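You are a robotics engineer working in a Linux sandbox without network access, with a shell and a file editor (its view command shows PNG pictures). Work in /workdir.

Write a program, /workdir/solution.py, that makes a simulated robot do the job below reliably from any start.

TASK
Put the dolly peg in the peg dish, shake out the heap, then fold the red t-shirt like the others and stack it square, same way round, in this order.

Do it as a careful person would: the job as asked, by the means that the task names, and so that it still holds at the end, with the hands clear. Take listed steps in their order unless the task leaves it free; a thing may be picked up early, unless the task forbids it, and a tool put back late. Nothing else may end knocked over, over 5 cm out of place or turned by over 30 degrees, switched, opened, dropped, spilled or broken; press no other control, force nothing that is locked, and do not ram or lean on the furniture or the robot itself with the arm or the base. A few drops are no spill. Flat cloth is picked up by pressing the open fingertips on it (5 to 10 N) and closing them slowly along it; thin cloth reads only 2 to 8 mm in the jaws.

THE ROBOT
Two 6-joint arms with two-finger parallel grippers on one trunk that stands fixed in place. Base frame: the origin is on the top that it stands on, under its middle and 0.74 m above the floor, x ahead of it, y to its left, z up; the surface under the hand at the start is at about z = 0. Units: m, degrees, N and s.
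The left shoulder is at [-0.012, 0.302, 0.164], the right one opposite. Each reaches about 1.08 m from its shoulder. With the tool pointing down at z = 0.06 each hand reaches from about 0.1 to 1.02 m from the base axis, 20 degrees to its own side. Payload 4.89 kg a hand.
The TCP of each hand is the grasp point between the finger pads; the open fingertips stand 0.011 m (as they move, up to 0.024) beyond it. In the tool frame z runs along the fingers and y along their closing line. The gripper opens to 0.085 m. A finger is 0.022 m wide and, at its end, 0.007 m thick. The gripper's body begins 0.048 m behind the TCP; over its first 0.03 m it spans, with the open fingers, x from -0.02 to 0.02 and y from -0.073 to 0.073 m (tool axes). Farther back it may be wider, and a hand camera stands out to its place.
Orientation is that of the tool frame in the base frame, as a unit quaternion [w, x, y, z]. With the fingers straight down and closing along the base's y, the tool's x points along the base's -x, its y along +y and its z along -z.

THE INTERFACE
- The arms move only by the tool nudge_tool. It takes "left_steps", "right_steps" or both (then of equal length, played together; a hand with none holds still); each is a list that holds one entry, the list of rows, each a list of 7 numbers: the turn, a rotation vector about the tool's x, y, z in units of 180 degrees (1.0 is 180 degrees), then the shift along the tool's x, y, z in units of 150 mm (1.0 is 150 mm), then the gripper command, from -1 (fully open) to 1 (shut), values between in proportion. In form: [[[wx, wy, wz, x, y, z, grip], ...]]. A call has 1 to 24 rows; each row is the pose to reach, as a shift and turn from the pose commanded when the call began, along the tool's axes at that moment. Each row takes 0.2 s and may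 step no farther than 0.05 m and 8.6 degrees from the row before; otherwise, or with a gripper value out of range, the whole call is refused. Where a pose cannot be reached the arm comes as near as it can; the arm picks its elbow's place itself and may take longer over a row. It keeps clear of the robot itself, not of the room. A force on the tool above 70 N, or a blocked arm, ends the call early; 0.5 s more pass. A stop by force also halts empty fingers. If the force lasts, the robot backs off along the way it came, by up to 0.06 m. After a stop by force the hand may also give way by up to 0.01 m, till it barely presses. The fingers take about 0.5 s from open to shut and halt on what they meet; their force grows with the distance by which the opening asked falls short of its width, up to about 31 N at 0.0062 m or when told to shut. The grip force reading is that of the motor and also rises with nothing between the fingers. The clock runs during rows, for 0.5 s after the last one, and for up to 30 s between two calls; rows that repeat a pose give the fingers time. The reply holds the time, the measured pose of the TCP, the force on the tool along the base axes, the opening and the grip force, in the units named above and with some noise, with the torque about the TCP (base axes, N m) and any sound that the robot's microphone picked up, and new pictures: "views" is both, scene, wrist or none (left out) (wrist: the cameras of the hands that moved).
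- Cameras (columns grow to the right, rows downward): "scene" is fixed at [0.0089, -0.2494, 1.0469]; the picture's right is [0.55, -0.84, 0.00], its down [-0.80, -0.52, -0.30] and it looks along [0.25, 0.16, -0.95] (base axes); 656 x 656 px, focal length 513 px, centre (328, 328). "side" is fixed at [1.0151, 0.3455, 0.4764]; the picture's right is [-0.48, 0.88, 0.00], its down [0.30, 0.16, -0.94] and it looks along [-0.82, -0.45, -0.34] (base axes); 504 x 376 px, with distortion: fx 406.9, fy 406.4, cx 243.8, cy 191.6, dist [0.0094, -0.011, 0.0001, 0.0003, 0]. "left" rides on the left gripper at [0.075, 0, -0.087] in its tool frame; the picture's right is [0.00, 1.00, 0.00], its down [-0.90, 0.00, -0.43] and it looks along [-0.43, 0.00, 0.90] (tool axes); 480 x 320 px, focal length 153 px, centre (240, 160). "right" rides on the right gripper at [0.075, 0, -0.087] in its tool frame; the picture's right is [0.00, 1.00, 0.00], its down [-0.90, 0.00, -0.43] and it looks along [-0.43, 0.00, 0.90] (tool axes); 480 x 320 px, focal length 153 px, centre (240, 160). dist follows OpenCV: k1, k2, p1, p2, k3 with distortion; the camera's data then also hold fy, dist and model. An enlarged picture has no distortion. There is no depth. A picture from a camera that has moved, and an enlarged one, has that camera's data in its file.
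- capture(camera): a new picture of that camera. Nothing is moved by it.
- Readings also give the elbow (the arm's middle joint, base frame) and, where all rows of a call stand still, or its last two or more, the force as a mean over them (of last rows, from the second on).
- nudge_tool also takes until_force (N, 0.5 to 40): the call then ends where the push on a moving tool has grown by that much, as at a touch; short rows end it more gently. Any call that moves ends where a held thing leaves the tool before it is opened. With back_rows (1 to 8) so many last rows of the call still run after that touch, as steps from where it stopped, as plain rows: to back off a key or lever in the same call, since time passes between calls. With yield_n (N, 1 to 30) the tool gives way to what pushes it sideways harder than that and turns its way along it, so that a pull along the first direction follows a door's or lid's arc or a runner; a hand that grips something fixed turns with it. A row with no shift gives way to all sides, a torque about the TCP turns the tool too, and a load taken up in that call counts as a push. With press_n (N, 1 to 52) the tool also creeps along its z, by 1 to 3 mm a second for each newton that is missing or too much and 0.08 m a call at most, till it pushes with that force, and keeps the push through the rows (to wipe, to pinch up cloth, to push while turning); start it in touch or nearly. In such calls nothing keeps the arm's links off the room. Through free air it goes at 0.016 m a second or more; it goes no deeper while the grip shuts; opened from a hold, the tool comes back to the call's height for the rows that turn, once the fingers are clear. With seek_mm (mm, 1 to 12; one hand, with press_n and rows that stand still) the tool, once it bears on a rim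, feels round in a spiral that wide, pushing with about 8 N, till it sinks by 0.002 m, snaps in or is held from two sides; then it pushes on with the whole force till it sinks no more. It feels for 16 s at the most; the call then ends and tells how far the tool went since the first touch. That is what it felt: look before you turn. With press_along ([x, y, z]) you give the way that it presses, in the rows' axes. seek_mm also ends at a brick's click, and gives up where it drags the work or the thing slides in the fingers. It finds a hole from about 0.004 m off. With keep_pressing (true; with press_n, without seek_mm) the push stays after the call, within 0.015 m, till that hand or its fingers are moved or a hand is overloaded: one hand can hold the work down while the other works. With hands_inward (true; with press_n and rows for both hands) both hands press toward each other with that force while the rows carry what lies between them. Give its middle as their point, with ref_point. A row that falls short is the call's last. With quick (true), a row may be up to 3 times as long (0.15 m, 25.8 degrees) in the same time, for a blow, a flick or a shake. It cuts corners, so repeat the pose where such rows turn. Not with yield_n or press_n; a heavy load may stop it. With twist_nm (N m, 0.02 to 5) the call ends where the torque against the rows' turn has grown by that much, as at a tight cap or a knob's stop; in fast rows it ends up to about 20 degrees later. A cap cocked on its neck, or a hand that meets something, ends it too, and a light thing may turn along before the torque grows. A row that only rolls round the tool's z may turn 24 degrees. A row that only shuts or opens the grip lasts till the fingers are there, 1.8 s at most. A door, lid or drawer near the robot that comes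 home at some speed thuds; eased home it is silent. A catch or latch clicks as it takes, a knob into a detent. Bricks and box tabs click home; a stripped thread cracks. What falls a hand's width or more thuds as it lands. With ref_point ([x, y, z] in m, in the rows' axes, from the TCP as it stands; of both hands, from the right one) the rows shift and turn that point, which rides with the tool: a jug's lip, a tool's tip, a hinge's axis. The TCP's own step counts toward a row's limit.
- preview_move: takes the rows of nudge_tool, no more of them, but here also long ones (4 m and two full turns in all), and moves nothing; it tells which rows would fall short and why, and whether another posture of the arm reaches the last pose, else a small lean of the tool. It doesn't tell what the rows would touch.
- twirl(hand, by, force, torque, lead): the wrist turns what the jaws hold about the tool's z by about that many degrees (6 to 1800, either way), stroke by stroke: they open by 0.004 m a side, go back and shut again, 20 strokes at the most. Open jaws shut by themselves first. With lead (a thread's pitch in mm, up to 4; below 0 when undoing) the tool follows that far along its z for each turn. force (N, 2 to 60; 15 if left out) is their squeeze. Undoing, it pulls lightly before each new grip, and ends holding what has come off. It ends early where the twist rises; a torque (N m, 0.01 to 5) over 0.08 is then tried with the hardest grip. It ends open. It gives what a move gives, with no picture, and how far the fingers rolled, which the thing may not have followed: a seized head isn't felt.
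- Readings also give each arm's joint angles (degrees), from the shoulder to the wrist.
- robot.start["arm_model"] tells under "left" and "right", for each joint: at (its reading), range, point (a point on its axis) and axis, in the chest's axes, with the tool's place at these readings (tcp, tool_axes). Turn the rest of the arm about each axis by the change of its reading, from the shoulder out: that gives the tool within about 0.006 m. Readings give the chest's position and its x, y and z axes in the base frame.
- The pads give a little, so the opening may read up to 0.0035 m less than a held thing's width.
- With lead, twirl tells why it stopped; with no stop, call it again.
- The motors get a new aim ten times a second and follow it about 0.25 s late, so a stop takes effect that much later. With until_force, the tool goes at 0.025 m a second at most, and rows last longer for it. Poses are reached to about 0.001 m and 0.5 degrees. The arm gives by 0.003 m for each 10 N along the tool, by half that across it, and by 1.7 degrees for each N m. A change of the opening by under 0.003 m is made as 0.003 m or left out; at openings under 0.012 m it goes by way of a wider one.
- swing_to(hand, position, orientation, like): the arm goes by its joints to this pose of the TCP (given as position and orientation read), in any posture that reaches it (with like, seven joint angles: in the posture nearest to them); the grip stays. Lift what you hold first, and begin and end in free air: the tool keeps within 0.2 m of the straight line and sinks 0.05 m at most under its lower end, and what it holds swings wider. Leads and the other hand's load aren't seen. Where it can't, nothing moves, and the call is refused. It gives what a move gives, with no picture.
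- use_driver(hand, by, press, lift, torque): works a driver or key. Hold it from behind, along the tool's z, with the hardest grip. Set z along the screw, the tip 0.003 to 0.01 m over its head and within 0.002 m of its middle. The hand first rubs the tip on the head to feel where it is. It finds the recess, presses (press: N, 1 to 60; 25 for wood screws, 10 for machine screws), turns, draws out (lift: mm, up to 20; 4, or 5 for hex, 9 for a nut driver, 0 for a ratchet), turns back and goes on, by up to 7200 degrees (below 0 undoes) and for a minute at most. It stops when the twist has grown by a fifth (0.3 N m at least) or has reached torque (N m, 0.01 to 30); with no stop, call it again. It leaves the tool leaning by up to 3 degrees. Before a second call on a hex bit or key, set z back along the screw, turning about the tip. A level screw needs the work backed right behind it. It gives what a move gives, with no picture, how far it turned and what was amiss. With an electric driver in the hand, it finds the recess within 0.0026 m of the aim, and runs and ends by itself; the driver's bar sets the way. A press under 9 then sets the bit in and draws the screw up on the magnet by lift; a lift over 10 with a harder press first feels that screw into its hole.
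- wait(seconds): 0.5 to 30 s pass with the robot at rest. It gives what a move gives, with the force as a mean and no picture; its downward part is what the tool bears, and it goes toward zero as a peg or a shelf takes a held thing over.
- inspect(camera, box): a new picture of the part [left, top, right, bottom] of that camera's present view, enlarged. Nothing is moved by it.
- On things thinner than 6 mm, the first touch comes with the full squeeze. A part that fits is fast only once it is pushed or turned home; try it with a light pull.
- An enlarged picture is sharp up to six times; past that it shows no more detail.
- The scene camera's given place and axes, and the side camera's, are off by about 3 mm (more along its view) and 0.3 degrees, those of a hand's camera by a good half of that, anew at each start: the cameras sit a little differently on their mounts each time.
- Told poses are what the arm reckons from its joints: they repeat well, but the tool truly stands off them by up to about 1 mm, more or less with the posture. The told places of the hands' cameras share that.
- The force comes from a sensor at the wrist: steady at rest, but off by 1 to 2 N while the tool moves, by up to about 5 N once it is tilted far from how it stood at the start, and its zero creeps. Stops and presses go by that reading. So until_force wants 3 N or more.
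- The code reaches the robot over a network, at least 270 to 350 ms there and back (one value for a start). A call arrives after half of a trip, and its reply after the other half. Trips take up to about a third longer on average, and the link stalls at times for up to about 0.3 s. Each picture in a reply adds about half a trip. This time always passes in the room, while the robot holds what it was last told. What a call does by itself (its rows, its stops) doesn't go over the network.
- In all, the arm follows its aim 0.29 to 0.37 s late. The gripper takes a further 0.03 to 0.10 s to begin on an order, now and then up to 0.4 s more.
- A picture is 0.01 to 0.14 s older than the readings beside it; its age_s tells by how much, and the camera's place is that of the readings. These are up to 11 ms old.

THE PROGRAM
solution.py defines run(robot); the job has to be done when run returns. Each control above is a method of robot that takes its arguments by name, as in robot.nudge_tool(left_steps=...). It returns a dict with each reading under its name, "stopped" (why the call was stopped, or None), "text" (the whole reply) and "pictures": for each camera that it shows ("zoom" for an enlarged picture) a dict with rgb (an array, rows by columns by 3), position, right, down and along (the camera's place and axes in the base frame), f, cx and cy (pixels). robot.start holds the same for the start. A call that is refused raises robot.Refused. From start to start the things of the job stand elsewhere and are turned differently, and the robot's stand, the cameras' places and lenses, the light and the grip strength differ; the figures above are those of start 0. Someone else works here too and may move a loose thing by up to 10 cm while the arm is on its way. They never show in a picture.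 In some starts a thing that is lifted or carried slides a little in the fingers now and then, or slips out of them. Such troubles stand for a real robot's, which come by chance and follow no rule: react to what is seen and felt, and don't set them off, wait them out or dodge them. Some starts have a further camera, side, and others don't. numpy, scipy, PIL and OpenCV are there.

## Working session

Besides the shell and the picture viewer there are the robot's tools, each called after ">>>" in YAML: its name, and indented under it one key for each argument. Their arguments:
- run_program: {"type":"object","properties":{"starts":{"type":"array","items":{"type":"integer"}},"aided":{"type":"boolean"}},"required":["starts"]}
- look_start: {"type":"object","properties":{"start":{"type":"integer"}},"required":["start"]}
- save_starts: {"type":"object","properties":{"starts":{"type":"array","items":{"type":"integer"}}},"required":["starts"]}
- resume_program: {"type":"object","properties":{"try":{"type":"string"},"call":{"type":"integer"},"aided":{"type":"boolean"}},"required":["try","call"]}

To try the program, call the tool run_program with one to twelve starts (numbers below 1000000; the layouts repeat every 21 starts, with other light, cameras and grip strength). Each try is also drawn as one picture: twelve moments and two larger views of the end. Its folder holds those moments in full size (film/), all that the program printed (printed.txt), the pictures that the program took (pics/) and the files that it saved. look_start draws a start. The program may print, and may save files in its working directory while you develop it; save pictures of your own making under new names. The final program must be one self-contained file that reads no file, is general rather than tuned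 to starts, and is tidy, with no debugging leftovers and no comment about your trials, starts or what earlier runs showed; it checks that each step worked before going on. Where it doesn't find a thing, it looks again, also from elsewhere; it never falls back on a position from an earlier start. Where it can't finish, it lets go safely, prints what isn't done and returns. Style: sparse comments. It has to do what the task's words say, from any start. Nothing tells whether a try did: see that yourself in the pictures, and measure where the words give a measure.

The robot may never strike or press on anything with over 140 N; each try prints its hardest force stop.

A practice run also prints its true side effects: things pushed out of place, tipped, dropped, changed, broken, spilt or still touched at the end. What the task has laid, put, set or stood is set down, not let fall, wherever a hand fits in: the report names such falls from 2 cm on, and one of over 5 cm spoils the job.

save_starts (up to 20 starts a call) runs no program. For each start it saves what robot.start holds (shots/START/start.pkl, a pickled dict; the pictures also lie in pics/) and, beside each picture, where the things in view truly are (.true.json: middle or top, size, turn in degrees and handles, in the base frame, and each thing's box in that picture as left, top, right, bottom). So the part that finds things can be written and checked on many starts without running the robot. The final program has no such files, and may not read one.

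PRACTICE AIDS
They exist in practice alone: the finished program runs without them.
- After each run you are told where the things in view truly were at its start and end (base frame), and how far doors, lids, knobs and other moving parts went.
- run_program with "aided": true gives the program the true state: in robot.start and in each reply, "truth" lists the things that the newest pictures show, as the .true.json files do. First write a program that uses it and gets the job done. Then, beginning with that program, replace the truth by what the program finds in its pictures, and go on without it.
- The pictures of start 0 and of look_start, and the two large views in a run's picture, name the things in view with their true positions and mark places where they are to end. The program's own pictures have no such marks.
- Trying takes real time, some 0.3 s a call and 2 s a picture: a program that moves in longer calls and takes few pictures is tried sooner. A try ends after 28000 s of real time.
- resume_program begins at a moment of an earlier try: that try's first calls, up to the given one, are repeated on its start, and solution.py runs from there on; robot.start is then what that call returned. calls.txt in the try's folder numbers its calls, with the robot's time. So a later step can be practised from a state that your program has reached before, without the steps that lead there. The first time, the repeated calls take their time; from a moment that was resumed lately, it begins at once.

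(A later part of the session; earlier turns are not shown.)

```bash
cd /workdir && cat src/e_room.py
```

```text
# ---------------------------------------------------------------- looking round

class Eyes:
    """Takes pictures, and brings a hand's camera to where it sees a place."""

    def __init__(self, arms):
        self.arms, self.used = arms, []

    def view(self, picture, camera):
        parts = [some(self.arms.body(h), slice(0, 7 if h == camera else None)) for h in HANDS]
        capsules = [capsule for a, b, radii in parts for capsule in zip(a[0], b[0], radii + 0.006)]
        return View(picture, capsules + list(zip(*Arm.MAST)))

    def take(self, name, camera, **arguments):
        pictures = self.arms.call(name, camera=camera, **arguments)["pictures"]
        for h in HANDS:
            self.arms.sent[h][:3] = self.arms.place(h)
        return self.view(next(iter(pictures.values())), camera)

    def wide(self, camera):
        if camera in HANDS:
            return self.take("inspect", camera, box=[0, 0, 480, 185])
        return self.take("capture", camera)

    def zoom(self, hand, centre, radius, z=0.0):
        ring = at_height(centre + radius * towards(np.arange(0, 360, 20)), z)
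        local = self.arms.turn(hand).inv().apply(ring - self.arms.place(hand)) - CAMERA
        rays = local @ np.array([[0, 1, 0], [-0.903, 0, -0.43], [-0.43, 0, 0.903]]).T
        pixels = (240, 160) + 153 * rays[:, :2] / np.maximum(rays[:, 2:], 0.02)
        box = [*np.clip(pixels.min(0), 0, (440, 280)), *np.clip(pixels.max(0), 40, (480, 320))]
        return self.take("inspect", hand, box=[int(v) for v in box])

    def stations(self, hand, centre, radius, z, bias):
        """Poses from which the hand's camera sees a circle, and their costs."""
        arm, height = self.arms.arm[hand], max(2.05 * radius, 0.24)
        out = unit(centre - arm.base[:2])
        spin, back, aside = (v.ravel() for v in np.meshgrid([0, 45, -45, 90, -90, 140, -140], [-0.2, 0, 0.15, 0.3, 0.45], [0, -0.2, 0.2]))
        slant = back[:, None] * out + aside[:, None] * across(out)
        yaw = arm.yaw_near(centre, heading(out)) + spin
        poses = pose(centre, 0, yaw, self.arms.sent[hand][6], unit(slant) * np.degrees(np.arctan(norm(slant)))[:, None] - bias * towards(yaw))
        poses[:, :3] = at_height(centre - slant * height, z + height) - tool_turn(poses).apply(CAMERA)
        poses = arm.leaned(poses)
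        axes = tool_turn(poses).as_matrix()
        camera = poses[:, :3] + axes @ CAMERA
        ring = at_height(centre + np.vstack([size * radius * towards(np.arange(0, 360, 30)) for size in (0.5, 0.95)]), z)
        x, y, depth = np.moveaxis((ring - camera[:, None]) @ axes, -1, 0)
        seen = (x < 0.38 * depth) & (-x < np.tan(np.radians(27 + bias)) * depth) & (np.abs(y) < 1.3 * depth)
        a, b, radii = some(arm.capsules(poses), slice(0, 7))
        seen &= (segment_gaps(camera[:, None, None], ring[:, None], a[:, None], b[:, None]) > radii).all(-1)
        travel = 12 * norm(poses[:, :3] - self.arms.sent[hand][:3]) + 0.04 * np.abs(yaw - self.arms.sent[hand][3])
        stale = sum(60 * (norm(camera - old) < 0.3 * height) for old in self.used)
        cost = 250 * (1 - seen.mean(1)) + 45 * norm(camera[:, :2] - centre) / height + travel + stale
        return poses, cost + arm.strain(poses, self.arms.ground)

    def aim(self, centre, radius, z=0.0, hands=HANDS, bias=6, again=False):
        """Returns the hand that now looks at the circle; again asks for a new place."""
        centre = np.asarray(centre, float)
        self.used = self.used[-3:] if again else []
        options = {h: self.stations(h, centre, radius, z, bias) for h in hands}
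        hand = min(options, key=lambda h: options[h][1].min())
        goal = options[hand][0][options[hand][1].argmin()]
        self.used.append(goal[:3] + tool_turn(goal)[0].apply(CAMERA))
        ring = at_height(centre + 0.8 * radius * towards(np.arange(0, 360, 45)), z)
        self.arms.fly({hand: goal}, sight=(ring, self.used[-1] + 0 * ring, np.zeros(len(ring))), rest=1)
        return hand

    def look(self, centre, radius, z=0.0, **options):
        self.hand = self.aim(centre, radius, z, **options)
        return self.zoom(self.hand, centre, radius, z)


class Room:
    """The table top as a raster: where it ends and what stands on it."""
    CORNER, CELL, SHAPE = np.array([-0.3, -1.05]), 0.005, (300, 420)

    def __init__(self, views, bases):
        self.cells = self.CORNER + self.CELL * lattice(*map(np.arange, self.SHAPE))
        x, y = np.moveaxis(self.cells, -1, 0)
        known = (x > 0.1) & (x < 0.55) & (np.abs(y) < 0.5)
        bare, covered, vivid, red = np.zeros((4, *self.SHAPE))
        for view in views:
            steep = norm(self.cells - view.position[:2]) < 1.6 * view.position[2]
            seen = steep & (view.sample(view.open, self.cells) > 0.99)
            cloth = seen & (view.sample(view.red(), self.cells) > 0.5)
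            red += cloth
            seen &= ~cloth
            if (seen & known).sum() > 800:
                tint, light = view.sample(cv2.blur(view.tint(), (3, 3)), self.cells), view.sample(view.g, self.cells)
                tint -= np.median(tint[seen & known], 0)
                lit = light > np.median(light[seen & known]) - 0.8
                plain = lit & (np.abs(tint[..., 0] - tint[..., 1]) < 0.29) & (np.abs(tint.sum(-1)) < 0.16)
                bare += seen & plain
                covered += seen & ~plain
                vivid += seen & lit & (tint[..., 1] < -0.6) & (tint.sum(-1) < -0.3)
                known = bare > covered
        vivid = ndimage.binary_opening(vivid > bare, iterations=5)
        votes = np.where(ndimage.binary_dilation(vivid, iterations=6), 0.3, np.sign(bare - covered) - 0.03)
        votes[[0, -1]] = votes[:, [0, -1]] = -0.03
        frame, size = self.rectangle(votes)
        self.edge = -frame.beyond(self.cells, size)
        red = ndimage.binary_opening((red > 0) & (self.edge > 0), iterations=4)
        self.heap, self.stack = self.largest(red), self.largest(vivid & (self.edge > 0))
        self.fixed = (covered > bare) & (self.edge > 0.025) & ~ndimage.binary_dilation(red, iterations=8)
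        self.fixed = ndimage.binary_opening(self.fixed, iterations=2)
        for base in bases:
            self.fixed |= norm(self.cells - base[:2]) < 0.1
        self.fixed |= norm(self.cells) < 0.065
        self.things = {}
        self.note()

    def largest(self, mask):
        labels = ndimage.label(mask)[0]
        return self.cells[labels == np.bincount(labels[mask]).argmax()].mean(0) if mask.any() else None

    def rectangle(self, votes):
        """Frame and size of the rectangle that holds the most votes."""
        axis, best = np.arange(-1.2, 1.2, 0.008), (-np.inf,)
        for angle in np.arange(-45, 45, 1.0):
            frame = Frame((0.35, 0), angle)
            turned = self.lookup(votes, frame.world(lattice(axis, axis)))
            spans = [slice(125, 175)] * 2
            for k in (0, 1) * 3:
                total = np.cumsum((turned.T if k else turned)[:, spans[1 - k]].sum(1))
                end = np.argmax(total - np.minimum.accumulate(total))
                spans[k] = slice(total[:end + 1].argmin() + 1, end + 1)
            if turned[tuple(spans)].sum() > best[0]:
                ends = axis[[[span.start, span.stop - 1] for span in spans]]
                best = turned[tuple(spans)].sum(), Frame(frame.world(ends.mean(1)), angle), np.ptp(ends, axis=1) + 0.008
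        return best[1:]

    def offset(self, view, feature):
        """A feature of the picture, taken from that of the bare table; 0 where the robot is in the way."""
        cells = self.cells[::2, ::2]
        bare = (self.inside(cells) > 0.02) & (self.clear(cells) > 0.01) & (view.sample(view.open, cells) > 0.99)
        return (feature - np.median(view.sample(feature, cells)[bare] if bare.any() else feature)) * view.open

    def note(self, **things):
        """Things are given as (frame, size, height)."""
        self.things.update(things)
        taken = self.fixed.copy()
        self.heights = 0.012 * self.fixed
        for frame, size, height in self.things.values():
            taken |= frame.beyond(self.cells, size) < 0
            self.heights = np.maximum(self.heights, height * (frame.beyond(self.cells, size) < 0.01))
        self.gaps = self.CELL * (ndimage.distance_transform_edt(~taken) - ndimage.distance_transform_edt(taken))

    def lookup(self, raster, points):
        index = np.clip(np.round((points - self.CORNER) / self.CELL).astype(int), 0, np.array(self.SHAPE) - 1)
        return raster[index[..., 0], index[..., 1]]

    def inside(self, points):
        return self.lookup(self.edge, points)

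    def clear(self, points):
        return self.lookup(self.gaps, points)

    def height(self, points):
        return self.lookup(self.heights, points)


# ---------------------------------------------------------------- the things

PEG, DISH = (0.095, 0.014), (0.125, 0.066)
DISH_TOP, PILE_TOP, PILE_RIM = 0.03, 0.048, 0.005


def find_pile(view, near):
    """Frame (heading to the collar) and size of the top shirt of the pile."""
    colour = np.median(view.sample(view.tint(), near + lattice(*[np.linspace(-0.04, 0.04, 9)] * 2), PILE_TOP), (0, 1))
    alike = cv2.morphologyEx(np.uint8(norm(view.tint() - colour) < 0.24), cv2.MORPH_OPEN, np.ones((5, 5)))
    for outline in view.outlines(alike, PILE_TOP - 0.006)[:1]:
        middle, angle, length, width = outline.box()
        ends = [view.neckline(Frame(middle + towards(a) * (length / 2 - 0.014), a), PILE_TOP, alike) for a in (angle, angle + 180)]
        log('   pile', middle.round(3), round(angle), np.round([length, width, outline.area / length / width, *ends], 3))  #DBG
        if (outline.area > 0.8 * length * width and 0.15 < width < length < 0.28 and view.whole(outline, PILE_TOP)
                and max(ends) > min(ends) + 0.022):
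            return Frame(middle, angle + 180 * np.argmax(ends)), np.array([length, width]) + 2 * PILE_RIM
    return None


def find_small(view, room, name, centre=(0.3, 0), radius=0.7, z=0.014, least=0.17):
    """The frame of the dish, by its pale rim, or of the peg, by its wood."""
    pile, size, _ = room.things["pile"]
    feature, shape, rim, z = (view.r, DISH, 0.005, DISH_TOP) if name == "dish" else (view.r - view.b, PEG, None, z)
    feature = room.offset(view, feature) * ~ndimage.binary_dilation(view.red(), iterations=3)
    score, frame = view.find_box(feature, shape, z, centre, radius, 0.001 if radius < 0.15 else 0.003,
                                 lambda p: (room.inside(p) > 0.01) & (pile.beyond(p, size) > 0.025), rim)
    log('   %s score %.2f' % (name, score), frame.origin.round(3), frame.angle)  #DBG
    return frame if score > least else None
```

```bash
cd /workdir && cat src/f_cloth.py
```

```text
# ---------------------------------------------------------------- handling cloth

JAWS, PRESS = 0.035, 7


class Dropped(Exception):
    """A pinch missed, the cloth slipped, or a move with it was cut short."""


class Sites:
    """Finds where on the table the cloth can be laid and worked on."""

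    def __init__(self, arms, room):
        self.arms, self.room = arms, room
        cells = room.cells[::4, ::4]
        self.bases, self.efforts = np.array([arms.arm[h].base[:2] for h in HANDS]), {}
        for hand, high in itertools.product(HANDS, (False, True)):
            xy, arm, costs = cells.reshape(-1, 2), arms.arm[hand], []
            for spin in (-90, 90):
                wanted = pose(xy, 0.45 * high, arm.yaw_near(xy, heading(xy - arm.base[:2])) + spin)
                taken = arm.leaned(wanted)
                costs.append(norm(taken[:, 4:6]) ** 2 / (90 if high else 25) + np.minimum(arm.strain(taken, arms.ground), 400))
            robot = np.minimum(norm(xy[:, None] - self.bases).min(1), norm(xy) + 0.1)
            cramped = (20 * lack(robot, 0.4)) ** 2 + (8 * lack(0.7, norm(xy - arm.base[:2]))) ** 2
            self.efforts[hand, high] = (np.min(costs, 0) + cramped).reshape(cells.shape[:2])

    def effort(self, hand, xy, high=False):
        index = np.moveaxis((xy - Room.CORNER) / (4 * Room.CELL), -1, 0)
        return ndimage.map_coordinates(self.efforts[hand, high], index, order=1, mode="nearest")

    def crossing(self, left, right, high):
        """How much the arms are in each other's way with their fingertips at these points."""
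        bodies = []
        for hand, xy in zip(HANDS, (left, right)):
            wanted = pose(xy, 0.45 * high, heading(left - right), 0, -12 * SIDE[hand] * unit(left - right))
            bodies.append(some(self.arms.body(hand, self.arms.arm[hand].leaned(wanted)), slice(0, 10)))
        return 15 * (lack(least_gap(*bodies), 0.05) / 0.05) ** 2

    def pair_cost(self, left, right):
        left, right = np.atleast_2d(left, right)
        return (self.effort("left", left) + self.effort("right", right) + self.crossing(left, right, False))[0]

    def winding(self, first, second):
        """The cost, for the wrists, of bringing the hands from one pair of points (left, right) to another."""
        turns = [Hold.uncrossed(heading(pair[0] - pair[1])) - heading(pair - self.bases) for pair in map(np.array, (first, second))]
        return (0.02 * lack(115, np.abs(turns[1] - turns[0])) ** 2).sum()

    def find(self, footprint, pairs=(), shared=(), carries=(), hands=HANDS):
        """Cost and frame of the best site at each heading. Pairs are (left point, right point, high); shared pairs may be
        taken either way round, or one by one; carries are (point, high) for one of the given hands."""
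        room = self.room
        middle, cells = footprint.mean(0), room.cells[::4, ::4].reshape(-1, 2)
        cells = cells[(room.inside(cells) > 0.1) & (room.clear(cells) > 0.1) & (cells[:, 0] > 0.25)]
        ring = spaced(footprint, 0.03)
        body = np.vstack([ring, (ring[::2] + middle) / 2])

        def costs(origins, axes, exact):
            def both(left, right, high=False):
                left, right = origins + left @ axes, origins + right @ axes
                return self.effort("left", left, high) + self.effort("right", right, high) + (exact and self.crossing(left, right, high))
            points = origins[:, None] + body @ axes
            clear, inside = room.clear(points).min(1), room.inside(points).min(1)
            cost = 1500 * lack(clear, 0.025) + 400 * lack(clear, 0.07) + 1200 * lack(inside, 0.01) + 250 * lack(inside, 0.05)
            cost += sum(both(*pair) for pair in pairs)
            for pair in shared:
                singly = sum(np.minimum(*[self.effort(h, origins + point @ axes) for h in HANDS]) for point in pair)
                cost += np.minimum.reduce([both(*pair), both(*pair[::-1]), singly + 50])
            return cost + np.min([sum(self.effort(h, origins + p @ axes, high) for p, high in carries) + 0 * cost for h in hands], 0)

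        found = []
        for angle in np.arange(0, 360, 7.5):
            axes = Frame((0, 0), angle).axes
            origins = cells - middle @ axes
            cost = costs(origins, axes, False)
            best = np.argsort(cost)[:60:3]
            origins = origins[best]
            cost = costs(origins, axes, True) if cost.min() < 400 else cost[best]
            found.append((cost.min(), Frame(origins[cost.argmin()], angle)))
        return found


class Hold:
    """Poses of two hands on one cloth, from the point between them and the heading of the line from right to left."""

    def __init__(self, picks, tilt=0):
        self.picks, self.tilt = picks, tilt
        span = picks["left"][:2] - picks["right"][:2]
        self.middle, self.width, self.line = picks["right"][:2] + span / 2, norm(span), self.uncrossed(heading(span))

    @staticmethod
    def uncrossed(line):
        return 90 + wrap(line - 90)

    def at(self, middle, z, line, lean=(0, 0)):
        way = towards(line)
        return {h: pose(middle + SIDE[h] * way * self.width / 2, z, self.picks[h][3] + line - self.line, 0,
                        lean - SIDE[h] * way * self.tilt) for h in HANDS}


def abreast(along, width, order):
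    """Two points side by side in a frame, the left hand's first; with order +1 it is the left one."""
    return np.array([(along, order * width / 2), (along, -order * width / 2)])


def together(stops):
    return {h: np.array([stop[h] for stop in stops]) for h in stops[0]}


class Hands:
    """Pinches, carries, shakes and lays cloth."""

    def __init__(self, arms, room):
        self.arms, self.room = arms, room

    def yaws(self, hand, point, out):
        """Both yaws at which the jaws close along a direction."""
        return [self.arms.arm[hand].yaw_near(point, heading(out) + spin) for spin in (-90, 90)]

    def cost(self, stops):
        """How hard a run of poses for one hand or both is to follow."""
        twists = [abs(p[3] - self.arms.arm[h].solve(p)["swing"][0]) for stop in stops for h, p in stop.items()]
        cost = sum(0.03 * abs(p[3] - self.arms.sent[h][3]) for h, p in stops[0].items()) + 0.6 * lack(120, max(twists))
        if len(stops[0]) == 2:
            return cost + sum(self.arms.choices(stop)[1].min() for stop in stops)
        return cost + sum(self.arms.leanings(*item)[1].min() for stop in stops for item in stop.items())

    def cheapest(self, options, extras=0):
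        costs = np.add([self.cost(stops) for stops in options], extras)
        log('   costs', np.round(costs))  #DBG
        return options[np.argmin(costs)]

    def touch(self, ways, clear, step=0.004):
        """Follows the ways, and over their last stretch feels along the fingers for what lies there."""
        ends = {}
        for h, way in ways.items():
            x, y, z = tool_turn(way[-1]).as_matrix()[0].T
            way[-1, :3] += z / z[2] * (way[-1, 6] / 2 * abs(y[2]) + 0.011 * abs(x[2]))
            ends[h] = way[-1:].copy()
            way[-1, :3] += z / z[2] * clear
        if not self.arms.run(ways):
            return False
        if clear:
            self.arms.run(ends, step, until_force=4)
        return True

    def pinch(self, picks, clear=0.0, busy=()):
        arms = self.arms
        if not (arms.fly({h: changed(p, z=p[2] + 0.1) for h, p in picks.items()}, [*picks.values(), *busy])
                and self.touch(arms.eased({h: [changed(p, z=p[2] + 0.004)] for h, p in picks.items()}), clear)):
            raise Dropped
        closing = {h: changed([arms.sent[h]] * 10, opening=arms.sent[h][6] * np.r_[[1] * 5, 0.8, 0.6, 0.4, 0, 0]) for h in picks}
        for rows in closing.values():
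            # Leaning jaws sink as they shut, so that the lower finger stays on the table.
            _, y, z = tool_turn(rows[0]).as_matrix()[0].T
            rows[:, :3] -= np.outer((rows[0, 6] - rows[:, 6]) / 2 * abs(y[2]), z / z[2])
        if not arms.play(closing, press_n=PRESS):
            arms.run({h: [changed(arms.sent[h], z=arms.sent[h][2] + 0.002, opening=0)] for h in picks}, rest=2)
        log('   pinched', {h: (self.arms.place(h).round(3).tolist(), self.arms.sent[h][3:6].round().tolist(), self.arms.opening(h), self.arms.now[h + '_wrist_force'][2]) for h in picks})  #DBG
        self.check(picks)

    def check(self, hands):
        if not all(0.0006 < self.arms.opening(h) < 0.03 for h in hands):
            raise Dropped

    def carry(self, stops, step=0.048, rest=0):
        if not self.arms.go(together(stops), step, rest):
            raise Dropped
        self.check(stops[0])

    def shake(self, hands, times=2):
        rows = {h: [changed(self.arms.sent[h], z=self.arms.sent[h][2] - dip) for dip in (0.11, 0.11, 0, 0) * times] for h in hands}
        if not self.arms.play(rows, quick=True):
            raise Dropped
        self.check(hands)

    def stretch(self, most):
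        """Draws the hands apart until the cloth is taut; returns the width at which it hangs easy."""
        sent = self.arms.sent
        span = sent["left"][:2] - sent["right"][:2]
        more = max(most - norm(span), 0.002) * unit(span) / 2
        self.arms.run({h: [changed(sent[h], sent[h][:2] + SIDE[h] * more)] for h in HANDS}, 0.01, until_force=4)
        self.check(HANDS)
        return norm(sent["left"][:2] - sent["right"][:2]) - 0.015

    def release(self, aways, rise=0.002, opening=0.024, draw=0.03):
        """Opens a little, and draws the fingers off the edge before they go up."""
        ways = {}
        for h, away in aways.items():
            here = changed(self.arms.sent[h], opening=opening)
            ways[h] = [here, here, changed(here, here[:2] + draw * away, here[2] + rise),
                       changed(here, here[:2] + (draw + 0.01) * away, here[2] + 0.09)]
        self.arms.go(ways, 0.03)

    def share_out(self, grips):
        """Cost, and first and last poses, of the best way to give the hands grips, each (point, way out, path)."""
        options = []
        for hands in itertools.permutations(HANDS, len(grips)):
            for yaws in itertools.product(*[self.yaws(h, *grip[:2]) for h, grip in zip(hands, grips)]):
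                options.append([{h: pose(grip[0], 0, yaw, JAWS) for h, grip, yaw in zip(hands, grips, yaws)},
                                {h: pose(grip[2][-1], grip[2][-1, 2], yaw, 0, grip[2][-1, 3:]) for h, grip, yaw in zip(hands, grips, yaws)}])
        return min(((self.cost(stops), stops[0]) for stops in options), key=first)

    def lead(self, grips, away):
        """Pinches points of the edge and leads them along their paths."""
        picks = self.share_out(grips)[1]
        ways = {h: pose(path, path[:, 2], pick[3], 0, path[:, 3:]) for (h, pick), (_, _, path) in zip(picks.items(), grips)}
        self.pinch(picks, 0, list(ways.values()))
        self.carry([dict(zip(ways, stop)) for stop in zip(*ways.values())], 0.03, rest=1)
        self.release(dict.fromkeys(picks, away), 0.002 + 0.0003 * VAR['sidelean'])

    def let_go(self):
        """Lowers whatever the hands still hold, over free table if it hangs, and opens them."""
        arms = self.arms
        holding = [h for h in HANDS if arms.sent[h][6] < 0.012 and arms.opening(h) > 0.0006]
        if holding:
            spot = np.mean([arms.sent[h][:2] for h in holding], 0)
            cells = self.room.cells[::4, ::4].reshape(-1, 2)
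            free = np.minimum.reduce([self.room.inside(cells), self.room.clear(cells), 0.2 + 0 * cells[:, 0]])
            shift = (cells[np.argmax(free - 0.15 * norm(cells - spot))] - spot) * (arms.sent[holding[0]][2] > 0.1)
            if len(holding) == 1 and shift.any():
                arms.fly({holding[0]: arms.sent[holding[0]]}, [changed(arms.sent[holding[0]], spot + shift)])
            over = {h: changed(arms.sent[h], arms.sent[h][:2] + shift) for h in holding}
            down = {h: changed(p, z=min(p[2], self.room.height(p[:2]) + 0.045), lean=(0, 0)) for h, p in over.items()}
            arms.go(together([over, down]))
        opened = {h: changed(arms.sent[h], opening=max(arms.sent[h][6], JAWS)) for h in HANDS}
        arms.run(together([opened, opened, {h: changed(p, z=max(p[2], 0.18)) for h, p in opened.items()}]))
```

```bash
cd /workdir && cat src/g_job.py
```

```text
# ---------------------------------------------------------------- the job

LOOKOUTS = np.array([(0.45, 0.25), (0.42, -0.25), (0.25, 0.0), (0.65, 0.0), (0.6, 0.5), (0.45, -0.55)])


class Job:
    def __init__(self, robot):
        self.robot, self.arms = robot, Arms(robot)
        self.eyes, self.matcher, self.rng = Eyes(self.arms), Matcher(), np.random.default_rng(0)
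        self.hands = None

    # ------------------------------------------------------------ finding things

    def survey(self):
        given = self.robot.start["pictures"]
        views = [self.eyes.view(given["scene"], "scene")]
        views += [self.eyes.view({**given[h], "rgb": given[h]["rgb"][:185]}, h) for h in HANDS if h in given]
        for count, spot in enumerate(LOOKOUTS):
            views += [self.eyes.wide(self.eyes.aim(spot, 0.26)), self.eyes.wide("scene")]
            self.room = Room(views, [arm.base for arm in self.arms.arm.values()])
            if count and self.room.heap is not None and self.room.stack is not None:
                break
        else:
            raise GiveUp("the heap or the pile was not found")
        self.arms.ground, self.hands = self.room.height, Hands(self.arms, self.room)
        self.centre, self.radius = self.room.heap, 0.18
        self.measure_pile(self.room.stack)

    def measure_pile(self, near):
        for attempt in range(6):
            found = find_pile(self.eyes.look(near, 0.18 + 0.015 * attempt, PILE_TOP, again=attempt > 0), near)
            if found:
                self.pile, self.pile_size = found
                self.room.note(pile=(self.pile, self.pile_size + 0.018, PILE_TOP))
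                return
        raise GiveUp("the pile could not be made out")

    def search(self, name, hands=HANDS, near=None):
        frame = find_small(self.eyes.wide("scene"), self.room, name) or near
        for spot in [self.pile.world((0.2, 0)), *LOOKOUTS]:
            if frame:
                break
            view = self.eyes.look(spot, 0.22, hands=hands, bias=0)
            frame = find_small(view, self.room, name) or find_small(self.eyes.wide("scene"), self.room, name)
        if not frame:
            raise GiveUp(f"the {name} was not found")
        return frame

    def find_dish(self, near=None, hands=HANDS):
        for attempt in range(5):
            near = self.search("dish", hands).origin if near is None else near
            self.view = self.eyes.look(near, 0.11, DISH_TOP, hands=hands, bias=-3, again=attempt > 1)
            dish = find_small(self.view, self.room, "dish", near, 0.145)
            if dish and norm(dish.origin - near) < 0.04:
                self.room.note(dish=(dish, DISH, DISH_TOP))
                return dish
            near = dish and dish.origin
        raise GiveUp("the dish could not be made out")

    # ------------------------------------------------------------ the peg

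    def peg_plan(self, peg, dish, hands):
        """Hand and pose to take the peg so that it can be set level in the dish."""
        spots = peg.world([(along, 0) for along in (0, -0.008, 0.008, -0.018, 0.018, -0.028, 0.028)])
        fingers = spots[:, None] + lattice((-0.012, 0.012), (-0.025, 0.025)).reshape(-1, 2) @ peg.axes
        spot = spots[np.argmax(np.minimum(dish.beyond(fingers, DISH).min(1), 0.002))] if not self.in_dish(peg, dish, 0.04) else spots[0]
        options = []
        for hand in hands:
            arm = self.arms.arm[hand]
            for yaw in self.hands.yaws(hand, spot, peg.axes[1]):
                leans = lattice(np.arange(-40, 41, 5), np.arange(-20, 21, 5)).reshape(-1, 2)
                picks = pose(spot, 0.008, yaw, 0.034, leans @ Frame((0, 0), yaw).axes)
                cost = np.abs(leans) @ (0.5, 1.5) + sum(arm.strain(changed(picks, z=z), self.room.height) for z in (0.008, 0.12))
                cost += self.peg_places(hand, picks, peg, dish)[1].min(0) + 0.02 * abs(yaw - self.arms.sent[hand][3])
                options.append((cost.min(), hand, picks[cost.argmin()]))
        log('   peg plan', [(round(o[0]), o[1], o[2][3:6].round().tolist()) for o in options])  #DBG
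        return min(options, key=first)[1:]

    def peg_places(self, hand, picks, peg, dish):
        arm, picks, places = self.arms.arm[hand], np.atleast_2d(picks), []
        for yaw in self.hands.yaws(hand, dish.origin, dish.axes[1]):
            turn = Frame(dish.origin, yaw - picks[0, 3])
            places.append(pose(turn.world(picks[:, :2] - peg.origin), 0.014, yaw, 0, picks[:, 4:6] @ turn.axes))
        return np.array(places), np.array([arm.strain(p, self.room.height) + 0.02 * np.abs(p[:, 3] - picks[:, 3]) for p in places])

    @staticmethod
    def in_dish(peg, dish, slack=0.008):
        return dish.beyond(peg.world([(PEG[0] / 2, 0), (-PEG[0] / 2, 0)]), DISH).max() < slack - 0.008

    def take_peg(self, peg, dish):
        """Returns the hand, its pose and the peg's frame at the grasp, or None."""
        arms, hands = self.arms, HANDS
        for attempt in range(4):
            hand, pick = self.peg_plan(peg, dish, hands)
            above = pick.copy()
            above[:3] -= 0.14 * tool_turn(pick)[0].apply(UP)
            arms.fly({hand: above}, [pick, changed(pick, dish.origin)], rest=1)
            seen = find_small(self.eyes.zoom(hand, peg.origin, 0.1, 0.014), self.room, "peg", peg.origin, 0.14)
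            if attempt == 3 or seen and norm(seen.origin - peg.origin) < 0.025 and abs(wrap(seen.angle - peg.angle, 180)) < 15:
                seen = seen or peg
                hand, pick = self.peg_plan(seen, dish, [hand])
                if abs(pick[3] - arms.sent[hand][3]) > 30:
                    arms.fly({hand: changed(pick, z=0.12)})
                if self.hands.touch({hand: np.array([changed(pick, z=0.07), changed(pick, z=-0.004)])}, 0.026, 0.002):
                    pick = changed(arms.sent[hand], z=arms.sent[hand][2] + 0.002)
                    arms.run({hand: [pick, changed(pick, opening=0), changed(pick, z=0.07, opening=0)]})
                    log('   peg grasp', pick.round(3), arms.opening(hand))  #DBG
                    if 0.007 < arms.opening(hand) < 0.024:
                        return hand, pick, seen
                    arms.run({hand: [changed(pick, z=pick[2] + 0.003, opening=0)]})
                self.hands.let_go()
                return None
            peg = seen or self.search("peg")
        return None

    def set_peg(self, hand, pick, peg, dish):
        arms, shifts = self.arms, [0, 0.012, -0.012, 0.022, -0.022]
        for shift in shifts:
            dish = self.find_dish(dish.origin, [hand])
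            if arms.opening(hand) < 0.007:
                break
            places, costs = self.peg_places(hand, pick, peg, dish)
            place = places[costs.argmin(), 0]
            place[:2] += shift * towards(place[3])
            arms.fly({hand: changed(place, z=0.11)})
            self.hands.touch({hand: np.array([changed(place, z=0.06), changed(place, z=0)])}, 0.044, 0.002)
            down = arms.sent[hand].copy()
            log('   peg down', down.round(3), arms.opening(hand))  #DBG
            if down[2] < 0.027 or shift == shifts[-1]:
                down[6] = 0.025
                arms.run({hand: [down, down, changed(down, z=0.06)]}, 0.025)
                break
            arms.run({hand: [changed(down, z=0.08)]})
        self.hands.let_go()

    def put_peg_away(self):
        dish = None
        for attempt in range(7):
            dish = self.find_dish(dish and dish.origin)
            peg = find_small(self.view, self.room, "peg", dish.origin, 0.145, 0.02, 0.12)
            if peg and self.in_dish(peg, dish):
                return
            grasp = attempt < 6 and self.take_peg(self.search("peg", near=peg), dish)
            if grasp:
                self.set_peg(*grasp, dish)
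        raise GiveUp("the peg could not be set in the dish")

    # ------------------------------------------------------------ seeing the shirt

    def red_patch(self, view, z):
        patches = [o for o in view.outlines(view.red(), z) if o.area > 0.004 and self.room.inside(o.centre) > -0.08]
        return patches[0] if patches else None

    def see(self, z=0.005):
        """Looks for the shirt where it was left, then farther afield, and returns its outline."""
        outline, spots = None, iter(LOOKOUTS)
        for attempt in range(8):
            view = self.eyes.look(self.centre, self.radius, z, again=attempt > 0)
            found = self.red_patch(view, z)
            if found:
                self.view, outline = view, found
                if view.whole(found, z) or attempt > 2:
                    break
            wider = self.red_patch(self.eyes.wide(self.eyes.hand), z) or self.red_patch(self.eyes.wide("scene"), z)
            centre, radius = cv2.minEnclosingCircle(wider.polygon) if wider else (next(spots, self.centre), 0.3)
            self.centre, self.radius = np.array(centre), min(radius + 0.04, 0.32)
        if outline is None:
            raise GiveUp("the red t-shirt was not found")
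        self.centre = outline.centre
        log('see', round(self.arms.now['time_s']), np.round(np.hstack(outline.box()), 3), round(outline.area, 3), truth(self.arms))  #DBG
        return outline

    def faces_up(self, shirt):
        nape = Frame(shirt.world(NAPE), shirt.angle)
        view = self.eyes.zoom(self.eyes.hand, nape.world((-0.035, 0)), 0.1)
        score = view.neckline(nape, 0.004, view.red())
        log('   neckline %.3f' % score)  #DBG
        return score > 0.055

    # ------------------------------------------------------------ shaking out

    def surface(self, point):
        return float(self.room.height(point)) if self.room.clear(point) < 0 else 0.0

    def plan_sites(self):
        """For each way to lay the shirt and each order of the hands (+1: left hand on the left), the sites at all headings."""
        sites = self.sites = Sites(self.arms, self.room)
        self.handed, self.places = self.handedness(), {}
        streak = np.array([(0.02, 0.04), (-0.35, 0.12), (-0.56, 0.07), (-0.56, -0.07), (-0.35, -0.12), (0.02, -0.04)])
        wedge = np.array([(0.02, 0.25), (-0.32, 0.13), (-0.32, -0.13), (0.02, -0.25)])
        back = mark("shoulder", 0)
        for order in (1, -1):
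            for hand in HANDS:
                self.places[hand, order] = sites.find(streak, [(*np.array([(0, 0), (-0.5, 0)])[::order], False)], hands=[hand],
                                                      carries=[(np.zeros(2), False), (np.array([-0.54, 0]), True)])

            def laid(width, depth):
                return [(*abreast(0, width, order), False), (*abreast(-depth - 0.04, width, order), True)]
            aslant = [(*np.array([(-0.25, -0.05 * side), (-0.08, 0.14 * side)])[::-order * side], False) for side in (1, -1)]
            self.places["ends", order] = sites.find(wedge, laid(0.48, 0.3) + aslant)
            self.places["hem", order] = sites.find(PATTERN * (-1, 1), laid(0.285, 0.434) + [(*abreast(-0.394, 0.256, order), False)])
            sides = [[mark(name, side) - back for name in ("tip", "hem")] for side in (1, -1)]
            footprint = np.vstack([PATTERN, (-0.03, -0.159), (-0.03, 0.159)]) - back
            for then in (1, -1):
                halving = [(*abreast(along, 0.14, then), False) for along in (0.015, -0.385)]
                self.places["shoulder", order, then] = sites.find(footprint, laid(0.29, 0.394) + halving, sides)

    def site(self, kind, order, pair, then=None, last=False):
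        """Cost and frame of the best site to which the hands can turn from a pair of points, and if last, on to the pile."""
        def cost(found):
            extra = 0 if pair is None else self.sites.winding(pair, found[1].world(abreast(0, 0.25, order)))
            if last:
                extra += self.sites.winding(found[1].world(abreast(0, 0.16, then)), self.pile.world(abreast(0, 0.16, -then)))
            return found[0] + extra, found[1]
        return min(map(cost, self.places[(kind, order, then) if then else (kind, order)]), key=first)

    def trail(self, point, closing, orders=(1, -1), shakes=1):
        """Lifts the shirt by one point, shakes it and draws it out along the table."""
        options, extras = [], []
        for hand in HANDS:
            cost, site = min((self.site(hand, order, None) for order in orders), key=first)
            arm = self.arms.arm[hand]
            for yaw in self.hands.yaws(hand, point, closing):
                spots = np.vstack([(point + self.centre) / 2, site.world([(-0.54, 0), (-0.53, 0), (-0.03, 0), (0, 0)])])
                spin = np.clip(yaw - heading(point - arm.base[:2]), -90, 90)
                stops = pose(spots, [0.3, 0.59, 0.5, 0.04, 0.012], heading(spots - arm.base[:2]) + spin)
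                options.append([{hand: p} for p in (pose(point, self.surface(point), yaw, JAWS), *stops)])
                extras.append(cost)
        pick, *stops = self.hands.cheapest(options, extras)
        hand, = pick
        end, way = stops[-1][hand][:2], unit(stops[-1][hand][:2] - stops[1][hand][:2])
        log('trail', hand, point.round(3), stops[1][hand][:2].round(2), end.round(2))  #DBG
        self.hands.pinch(pick, 0.03, [stop[hand] for stop in stops])
        self.centre, self.radius = end - 0.24 * way, 0.28
        self.hands.carry([stops[0], {hand: changed(stops[0][hand], z=0.59)}, stops[1]])
        self.hands.shake([hand], shakes)
        self.hands.carry(stops[2:])
        self.hands.release({hand: way}, 0.01)
        return way

    def lay(self, grips, site, order, depth, width, shake=False):
        """Lifts the shirt by two points and lays it down again, drawn along the site's axis to its origin."""
        line = Hold.uncrossed(site.angle + 90 * order)
        options = []
        for yaws in itertools.product(*[self.hands.yaws(h, *grip) for h, grip in zip(HANDS, grips)]):
            hold = Hold({h: pose(grip[0], self.surface(grip[0]), yaw, JAWS) for h, grip, yaw in zip(HANDS, grips, yaws)})
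            hold.width = width
            options.append([hold.picks, hold.at(site.world((-depth, 0)), depth, line), hold.at(site.origin, 0.013, line)])
        hold = Hold(self.hands.cheapest(options)[0])
        top, start = depth + 0.08 + 0.04 * shake, site.world((-depth - 0.04, 0))
        log('lay', hold.middle.round(2), round(hold.line), round(hold.width, 3), '->', site.origin.round(2), site.angle, order, round(line))  #DBG
        self.hands.pinch(hold.picks, 0.02 * shake)
        over = (hold.middle + self.centre) / 2
        self.centre, self.radius = site.world((0.02 - depth / 2, 0)), 0.3
        self.hands.carry([hold.at(hold.middle, 0.04, hold.line), hold.at(over, top - 0.12, hold.line), hold.at(over, top, hold.line),
                          hold.at(start, top, line)], rest=3 * (not shake))
        if hold.width < width - 0.015:
            hold.width = self.hands.stretch(width + 0.01)
            log('   stretched', round(hold.width, 3))  #DBG
            self.hands.carry([hold.at(start, top, line)])
< truncated lines 261-332 >
...{h: pose(spot, 0, self.hands.yaws(h, spot, self.pile.axes[1])[flip]) for h, spot, flip in zip(HANDS, spots, flips)}
            costs[handed, flips] = self.hands.cost(self.stacking_stops(Hold(picks, 10), handed)[::2])
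        log('handedness', np.round(list(costs.values())))  #DBG
        return min(costs, key=costs.get)[0]

    def turn_face_down(self, outline, lie, face, misses, beyonds):
        """Lays the shirt, whose upper face is known, a step nearer to lying ready to fold."""
        wanted, plans = self.handed, []
        grips = [self.grip(outline, lie, "shoulder", side, misses, beyond) for side, beyond in zip((1, -1), beyonds)]
        direct = self.site("shoulder", wanted, None, wanted, True)[0]
        for cost, share, pair, kept in self.shares(grips):
            order = -face * kept
            more, site = self.site("shoulder", order, pair, wanted, True)
            plans.append((cost + more, share, site, order))
            for other in (1, -1) if order != wanted else ():
                more, site = self.site("shoulder", other, pair, -other)
                plans.append((cost + more + direct + 25, share, site, other))
        cost, *plan = min(plans, key=first)
        log('facing', face, [(round(p[0]), p[3]) for p in plans], round(direct))  #DBG
        if cost < direct + 110:
            return self.lay(*plan, 0.394, 0.256 + 0.85 * sum(beyonds))
        side = int(self.rng.choice((1, -1)))
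        return self.trail(*self.grip(outline, lie, "hem", side), [-face * side * wanted])

    def foldable(self, shirt):
        corners, body = shirt.world(abreast(0.4, 0.16, self.handed)), shirt.world(spaced(PATTERN, 0.03))
        cost = self.sites.pair_cost(*corners) + self.sites.winding(corners, self.pile.world(abreast(0, 0.16, -self.handed)))
        log('   foldable', round(cost), self.room.inside(body).min().round(3), self.room.clear(body).min().round(3))  #DBG
        planned = self.site("shoulder", self.handed, None, self.handed, True)[0]
        return cost < planned + 100 and self.room.inside(body).min() > -0.03 and self.room.clear(body).min() > -0.015

    def loosen(self, outline, way, fruitless):
        """One step on a shirt whose shape tells nothing yet; returns the way along which it was drawn out, if it was."""
        if way is None:
            return self.trail(*self.corner(outline), shakes=2)
        length, kind = np.ptp(outline.ring @ way), fruitless % 4
        if kind == 3:
            offs = (outline.ring - outline.farthest(way)) @ across(unit(outline.farthest(way) - outline.farthest(-way)))
            return self.trail(*self.tip(outline, across(way) * np.sign(offs[np.abs(offs).argmax()])), shakes=3)
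        if length < 0.455 - 0.004 * fruitless:
            return self.trail(*self.tip(outline, -way))
        return self.lay_anyhow([self.tip(outline, way * end) for end in (1, -1)], "ends", 0.3, 0.52)

    def shake_out(self):
        """Works the shirt until it lies open and face down; returns its frame, from the middle of the hem, and outline."""
        way, fruitless, lays, misses = None, 0, 0, 0
        for _ in range(VAR['steps']):
            outline = self.see()
            misfit, lie = self.matcher.fit(outline)[0]
            flat_misfit, shirt, fault = self.matcher.flat(outline)
            log('   fit %.2f flat %.2f fault %.3f' % (misfit, flat_misfit, fault), lie.numbers.round(2))  #DBG
            last_way, way, face = way, None, 0
            if flat_misfit < 0.18:
                face = 1 if self.faces_up(shirt) else -1
                reach = np.array([sleeve_reach(shirt, outline, side) for side in (1, -1)])
                log('REACH', reach.round(3), 'face', face, 'lays', lays)  #DBG
                if face < 0 and fault < 0.012 + 0.003 * lays and reach.min() > 0.222 - 0.004 * lays ** 1.6 and self.foldable(shirt):
                    return shirt, outline
                # Held beyond the shoulder, a sleeve curls less; held by the neck, one that is doubled over falls free.
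                beyonds = np.where((reach < 0.178) & (lays % 2 == 0), -0.04, np.clip(reach - 0.165, 0.01, VAR['out']))
                log('   beyonds', beyonds.round(3))  #DBG
                misfit, lie = flat_misfit, Lie(*shirt.world(MIDDLE), shirt.angle)
            pair = [name for name in ("shoulder", "hem") if misfit < 0.18 and all(self.free(outline, lie, name, s) for s in (1, -1))]
            try:
                if not pair or misses > 1:
                    way, fruitless = self.loosen(outline, last_way, fruitless), fruitless + 1
                elif "hem" in pair and (lays % 6 == 5 or len(pair) == 1):
                    lays += 1
                    self.lay_anyhow([self.grip(outline, lie, "hem", s, misses) for s in (1, -1)], "hem", 0.434, 0.285)
                elif face:
                    lays += 1
                    way = self.turn_face_down(outline, lie, face, misses, beyonds)
                else:
                    self.lay_anyhow([self.grip(outline, lie, "shoulder", s, misses) for s in (1, -1)], "shoulder", 0.394, 0.256)
                fruitless, misses = 0 if pair else fruitless, 0
            except Dropped:
                log('   DROPPED', [self.arms.opening(h) for h in HANDS])  #DBG
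                misses += 1
                self.hands.let_go()
        raise GiveUp("the shirt would not lie open")

    # ------------------------------------------------------------ folding and stacking

    def tried(self, step, *arguments, z=0.005):
        """Does a step with the cloth, lets go safely if it fails, and returns the outline that is left."""
        try:
            step(*arguments)
        except Dropped:
            log('   DROPPED', [self.arms.opening(h) for h in HANDS])  #DBG
            self.hands.let_go()
        return self.see(z)

    def fold_grip(self, shirt, outline, name, side, crease):
        """Point, way out and path (place and lean) of a place on the edge that is turned in along a crease."""
        ahead, aside = shirt.axes * [[1], [side]]
        if name == "hem":
            corner = outline.farthest(aside - 0.6 * ahead, shirt.world(mark(name, side)), 0.08)
            point, out, slack, low = outline.nearest(corner + 0.02 * ahead + 0.005 * aside), aside, 0.009, 0.012
        else:
            point = outline.farthest(aside, shirt.world((0.325, side * 0.22)), 0.1)
            band = outline.ring[(norm(outline.ring - shirt.world((0.325, side * 0.2))) < 0.075) & ((point - outline.ring) @ aside < 0.02)]
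            point = outline.nearest(band.mean(0) if len(band) else point)
            out, slack, low = outline.outward(point), 0.016, 0.024
        along, far = shirt.local(point) * (1, side)
        start, end = point - 0.007 * out, shirt.world((along, side * (2 * crease + slack - far)))
        log('   grip', name, np.round([along, far], 3))  #DBG
        low += 0.00015 * VAR['sidelean']
        share = np.arange(1, 7) / 6
        heights = low * share + 0.3 * norm(end - start) * np.sin(np.pi * share)
        return start, out, np.c_[start + np.outer((1 - np.cos(np.pi * share)) / 2, end - start), heights, np.outer(VAR['sidelean'] * share, aside)]

    def fold_side(self, shirt, outline, side):
        """Turns one side in: with both hands where they can, and then what still stands out."""
        crease, away = self.pile_size[1] / 2, -side * shirt.axes[1]
        if VAR['sleeves'] and sleeve_reach(shirt, outline, side) > 0.185:
            outline = self.tried(self.hands.lead, [self.fold_grip(shirt, outline, "sleeve", side, 0.157)], away)
        for attempt in range(4):
            over = (side * extents(shirt, outline, (0.035, 0.25, 0.28, 0.31, 0.35))).max(0) - crease
            log('   over', side, over.round(3))  #DBG
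            names = [name for name, worst in (("sleeve", over[1:].max()), ("hem", over[0])) if worst > 0.016]
            if not names:
                break
            grips = [self.fold_grip(shirt, outline, name, side, crease) for name in names]
            cost = self.hands.share_out(grips)[0]
            log('fold', side, names, round(cost))  #DBG
            outline = self.tried(self.hands.lead, grips[:1] if cost > 80 else grips, away)
        return outline

    @staticmethod
    def strip(shirt, outline):
        """The frame of the shirt with its sides turned in, and its widths."""
        stations = np.arange(0.03, 0.39, 0.025)
        sides = extents(shirt, outline, stations)
        slope, aside = stats.siegelslopes(sides.mean(0), stations)
        frame = Frame(shirt.world((0, aside)), shirt.angle + np.degrees(slope))
        hem = np.median(extents(frame, outline, np.linspace(-0.07, 0.07, 8), 1)[1])
        log('strip', np.round([aside, np.degrees(slope), hem, frame.local(outline.ring)[:, 0].max() - hem], 3), np.ptp(sides, axis=0).round(3))  #DBG
        return Frame(frame.world((hem, 0)), frame.angle), np.ptp(sides, axis=0)

    def halve(self, strip, outline, deeper):
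        """Brings the shoulders of the strip over onto its hem."""
        ahead, aside = strip.axes
        options = []
        for order in (1, -1):
            corners = {h: outline.farthest(ahead + 1.2 * SIDE[h] * order * aside) for h in HANDS}
            for yaws in itertools.product(*[self.hands.yaws(h, corners[h], ahead) for h in HANDS]):
                hold = Hold({h: pose(corners[h] - 0.016 * SIDE[h] * order * aside - (VAR['depth'] + deeper) * ahead, 0, yaw, 0.045,
                                     -3 * ahead - 8 * SIDE[h] * order * aside) for h, yaw in zip(HANDS, yaws)}, 8)
                options.append([hold.picks, hold.at(strip.world((0.04, 0)), 0.035, hold.line, VAR['lean'] * ahead)])
        hold = Hold(self.hands.cheapest(options)[0], 8)
        along, off = strip.local(hold.middle)
        skew, end = wrap(hold.line - strip.angle - 90, 180), 0.432 - along
        log('halve', np.round([along, off, hold.width, skew], 3))  #DBG
        self.hands.pinch(hold.picks, 0.016)
        hold.width += 0.01
        stops = [hold.at(strip.world((s, off)), z, hold.line - 2 * share * skew, VAR['lean'] * share * ahead) for s, z, share in (
            (along - 0.02, 0.06, 0.15), (along - 0.09, 0.14, 0.45), (0.21, 0.185, 0.7), (end + 0.1, 0.13, 0.9), (end, 0.038, 1))]
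        if VAR.get('film'):  #DBG
            for _ in range(2): self.hands.carry(stops[:3], 0.03); stops = stops[3:] if len(stops) > 3 else stops[-1:]; snap(self, at_height(strip.world((0.15, 0)), 0.08), 0.17)  #DBG
        self.hands.carry(stops, 0.03, rest=1)
        self.centre, self.radius = strip.world((0.11, 0)), 0.18
        self.hands.release(dict.fromkeys(HANDS, -ahead), 0.015, 0.034, 0.05)

    def package(self, outline, angle):
        folded = Package(outline, angle)
        frame, size = folded.frame, folded.size
        nape = Frame(frame.world((size[0] / 2 - 0.014, 0)), frame.angle)
        collar = self.view.neckline(nape, self.surface(frame.origin) + 0.025, self.view.red())
        log('folded', frame.origin.round(3), round(frame.angle), 'size', size.round(3), 'fill %.2f jut %.3f collar %.3f' % (folded.fill, folded.jut, collar))  #DBG
        stereo(self, frame.origin)  #DBG
        snap(self, at_height(frame.origin, self.surface(frame.origin) + 0.02), 0.15)  #DBG
        return folded

    def stack(self, folded, deeper):
        """Takes the folded shirt by both sides near its collar and lays it on the pile."""
        ahead, aside = folded.frame.axes
        along, options = folded.size[0] / 2 - 0.05 - deeper, []
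        edges = extents(folded.frame, folded.outline, [along])[:, 0]
        for handed in (1, -1):
            spots = folded.frame.world([(along, edge - np.sign(edge) * (0.018 + deeper)) for edge in edges])[::-handed]
            for yaws in itertools.product(*[self.hands.yaws(h, spot, aside) for h, spot in zip(HANDS, spots)]):
                hold = Hold({h: pose(spot, 0, yaw, 0.055, 10 * SIDE[h] * handed * aside) for h, spot, yaw in zip(HANDS, spots, yaws)}, 10)
                options.append([hold.picks, *self.stacking_stops(hold, handed, along, edges.mean())])
        picks, *stops = self.hands.cheapest(options)
        hold = Hold(picks, 10)
        log('stack', hold.middle.round(3), round(hold.line), 'width %.3f along %.3f' % (hold.width, along))  #DBG
        self.hands.pinch(picks, 0.02)
        top = stops[0]["left"][2]
        self.hands.carry([hold.at(hold.middle - 0.03 * ahead, 0.1, hold.line), hold.at(hold.middle - 0.12 * ahead, top, hold.line), stops[0]], rest=3)
        self.centre, self.radius = self.pile.origin, 0.18
        if VAR.get('film'): snap(self, at_height(self.pile.world((-0.1, 0)), 0.17), 0.17)  #DBG
        self.hands.carry(stops[1:], 0.03, rest=1)
        log('   laid', {h: self.arms.sent[h][3:6].round().tolist() for h in HANDS})  #DBG
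        out = unit(stops[-1]["left"][:2] - stops[-1]["right"][:2])
        self.hands.release({h: SIDE[h] * out for h in HANDS}, 0.015, 0.04)

    def fold(self):
        shirt, outline = self.shake_out()
        self.centre, self.radius = shirt.world(MIDDLE), 0.28
        outline = self.fold_side(shirt, outline, 1)
        moved = shirt  #DBG
        shirt = self.matcher.settle(shirt, outline, 1)[0]
        log('   moved', moved.local(shirt.world([(0, 0), (0.4, 0)])).round(3).tolist())  #DBG
        outline = self.fold_side(shirt, outline, -1)
        for attempt in range(3):
            strip, widths = self.strip(shirt, outline)
            outline = self.tried(self.halve, strip, outline, 0.006 * attempt, z=0.018)
            if np.ptp(outline.ring @ strip.axes[0]) < 0.38:
                break
        return self.package(outline, strip.angle + 180)

    def do_shirt(self):
        self.plan_sites()
        dump(self)  #DBG
        rng = np.random.default_rng(VAR.get('start', 0))
        for count in range(VAR['cycles']):
            k = VAR.get('start', 0) + count
            VAR.update(sleeves=k % 2, lean=int(rng.choice([20, 35, 50])), sidelean=int(rng.choice([0, 30])), out=float(rng.choice([0.025, 0.04])),
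                       depth=float(rng.choice([0.013, 0.007])), film=count == 0)
            log('VARIANT', {k: VAR[k] for k in ('sleeves', 'lean', 'sidelean', 'out', 'depth')})
            folded = self.fold()
            if np.abs(folded.size - self.pile_size).max() > 0.05:
                continue
            self.measure_pile(self.pile.origin)
            folded = self.package(self.tried(self.stack, folded, 0, z=PILE_TOP + 0.02), self.pile.angle)
            log('RESULT', self.pile.local(folded.frame.origin).round(3), round(wrap(folded.frame.angle - self.pile.angle)), (folded.size - self.pile_size).round(3))


def run(robot):
    if dev(robot): return  #DBG
    job = Job(robot)
    try:
        job.survey()
        if VAR['peg']: job.put_peg_away()
        else: job.find_dish()
        job.do_shirt()
    except (GiveUp, robot.Refused) as reason:
        print("Not done:", reason)
        if job.hands:
            job.hands.let_go()
```

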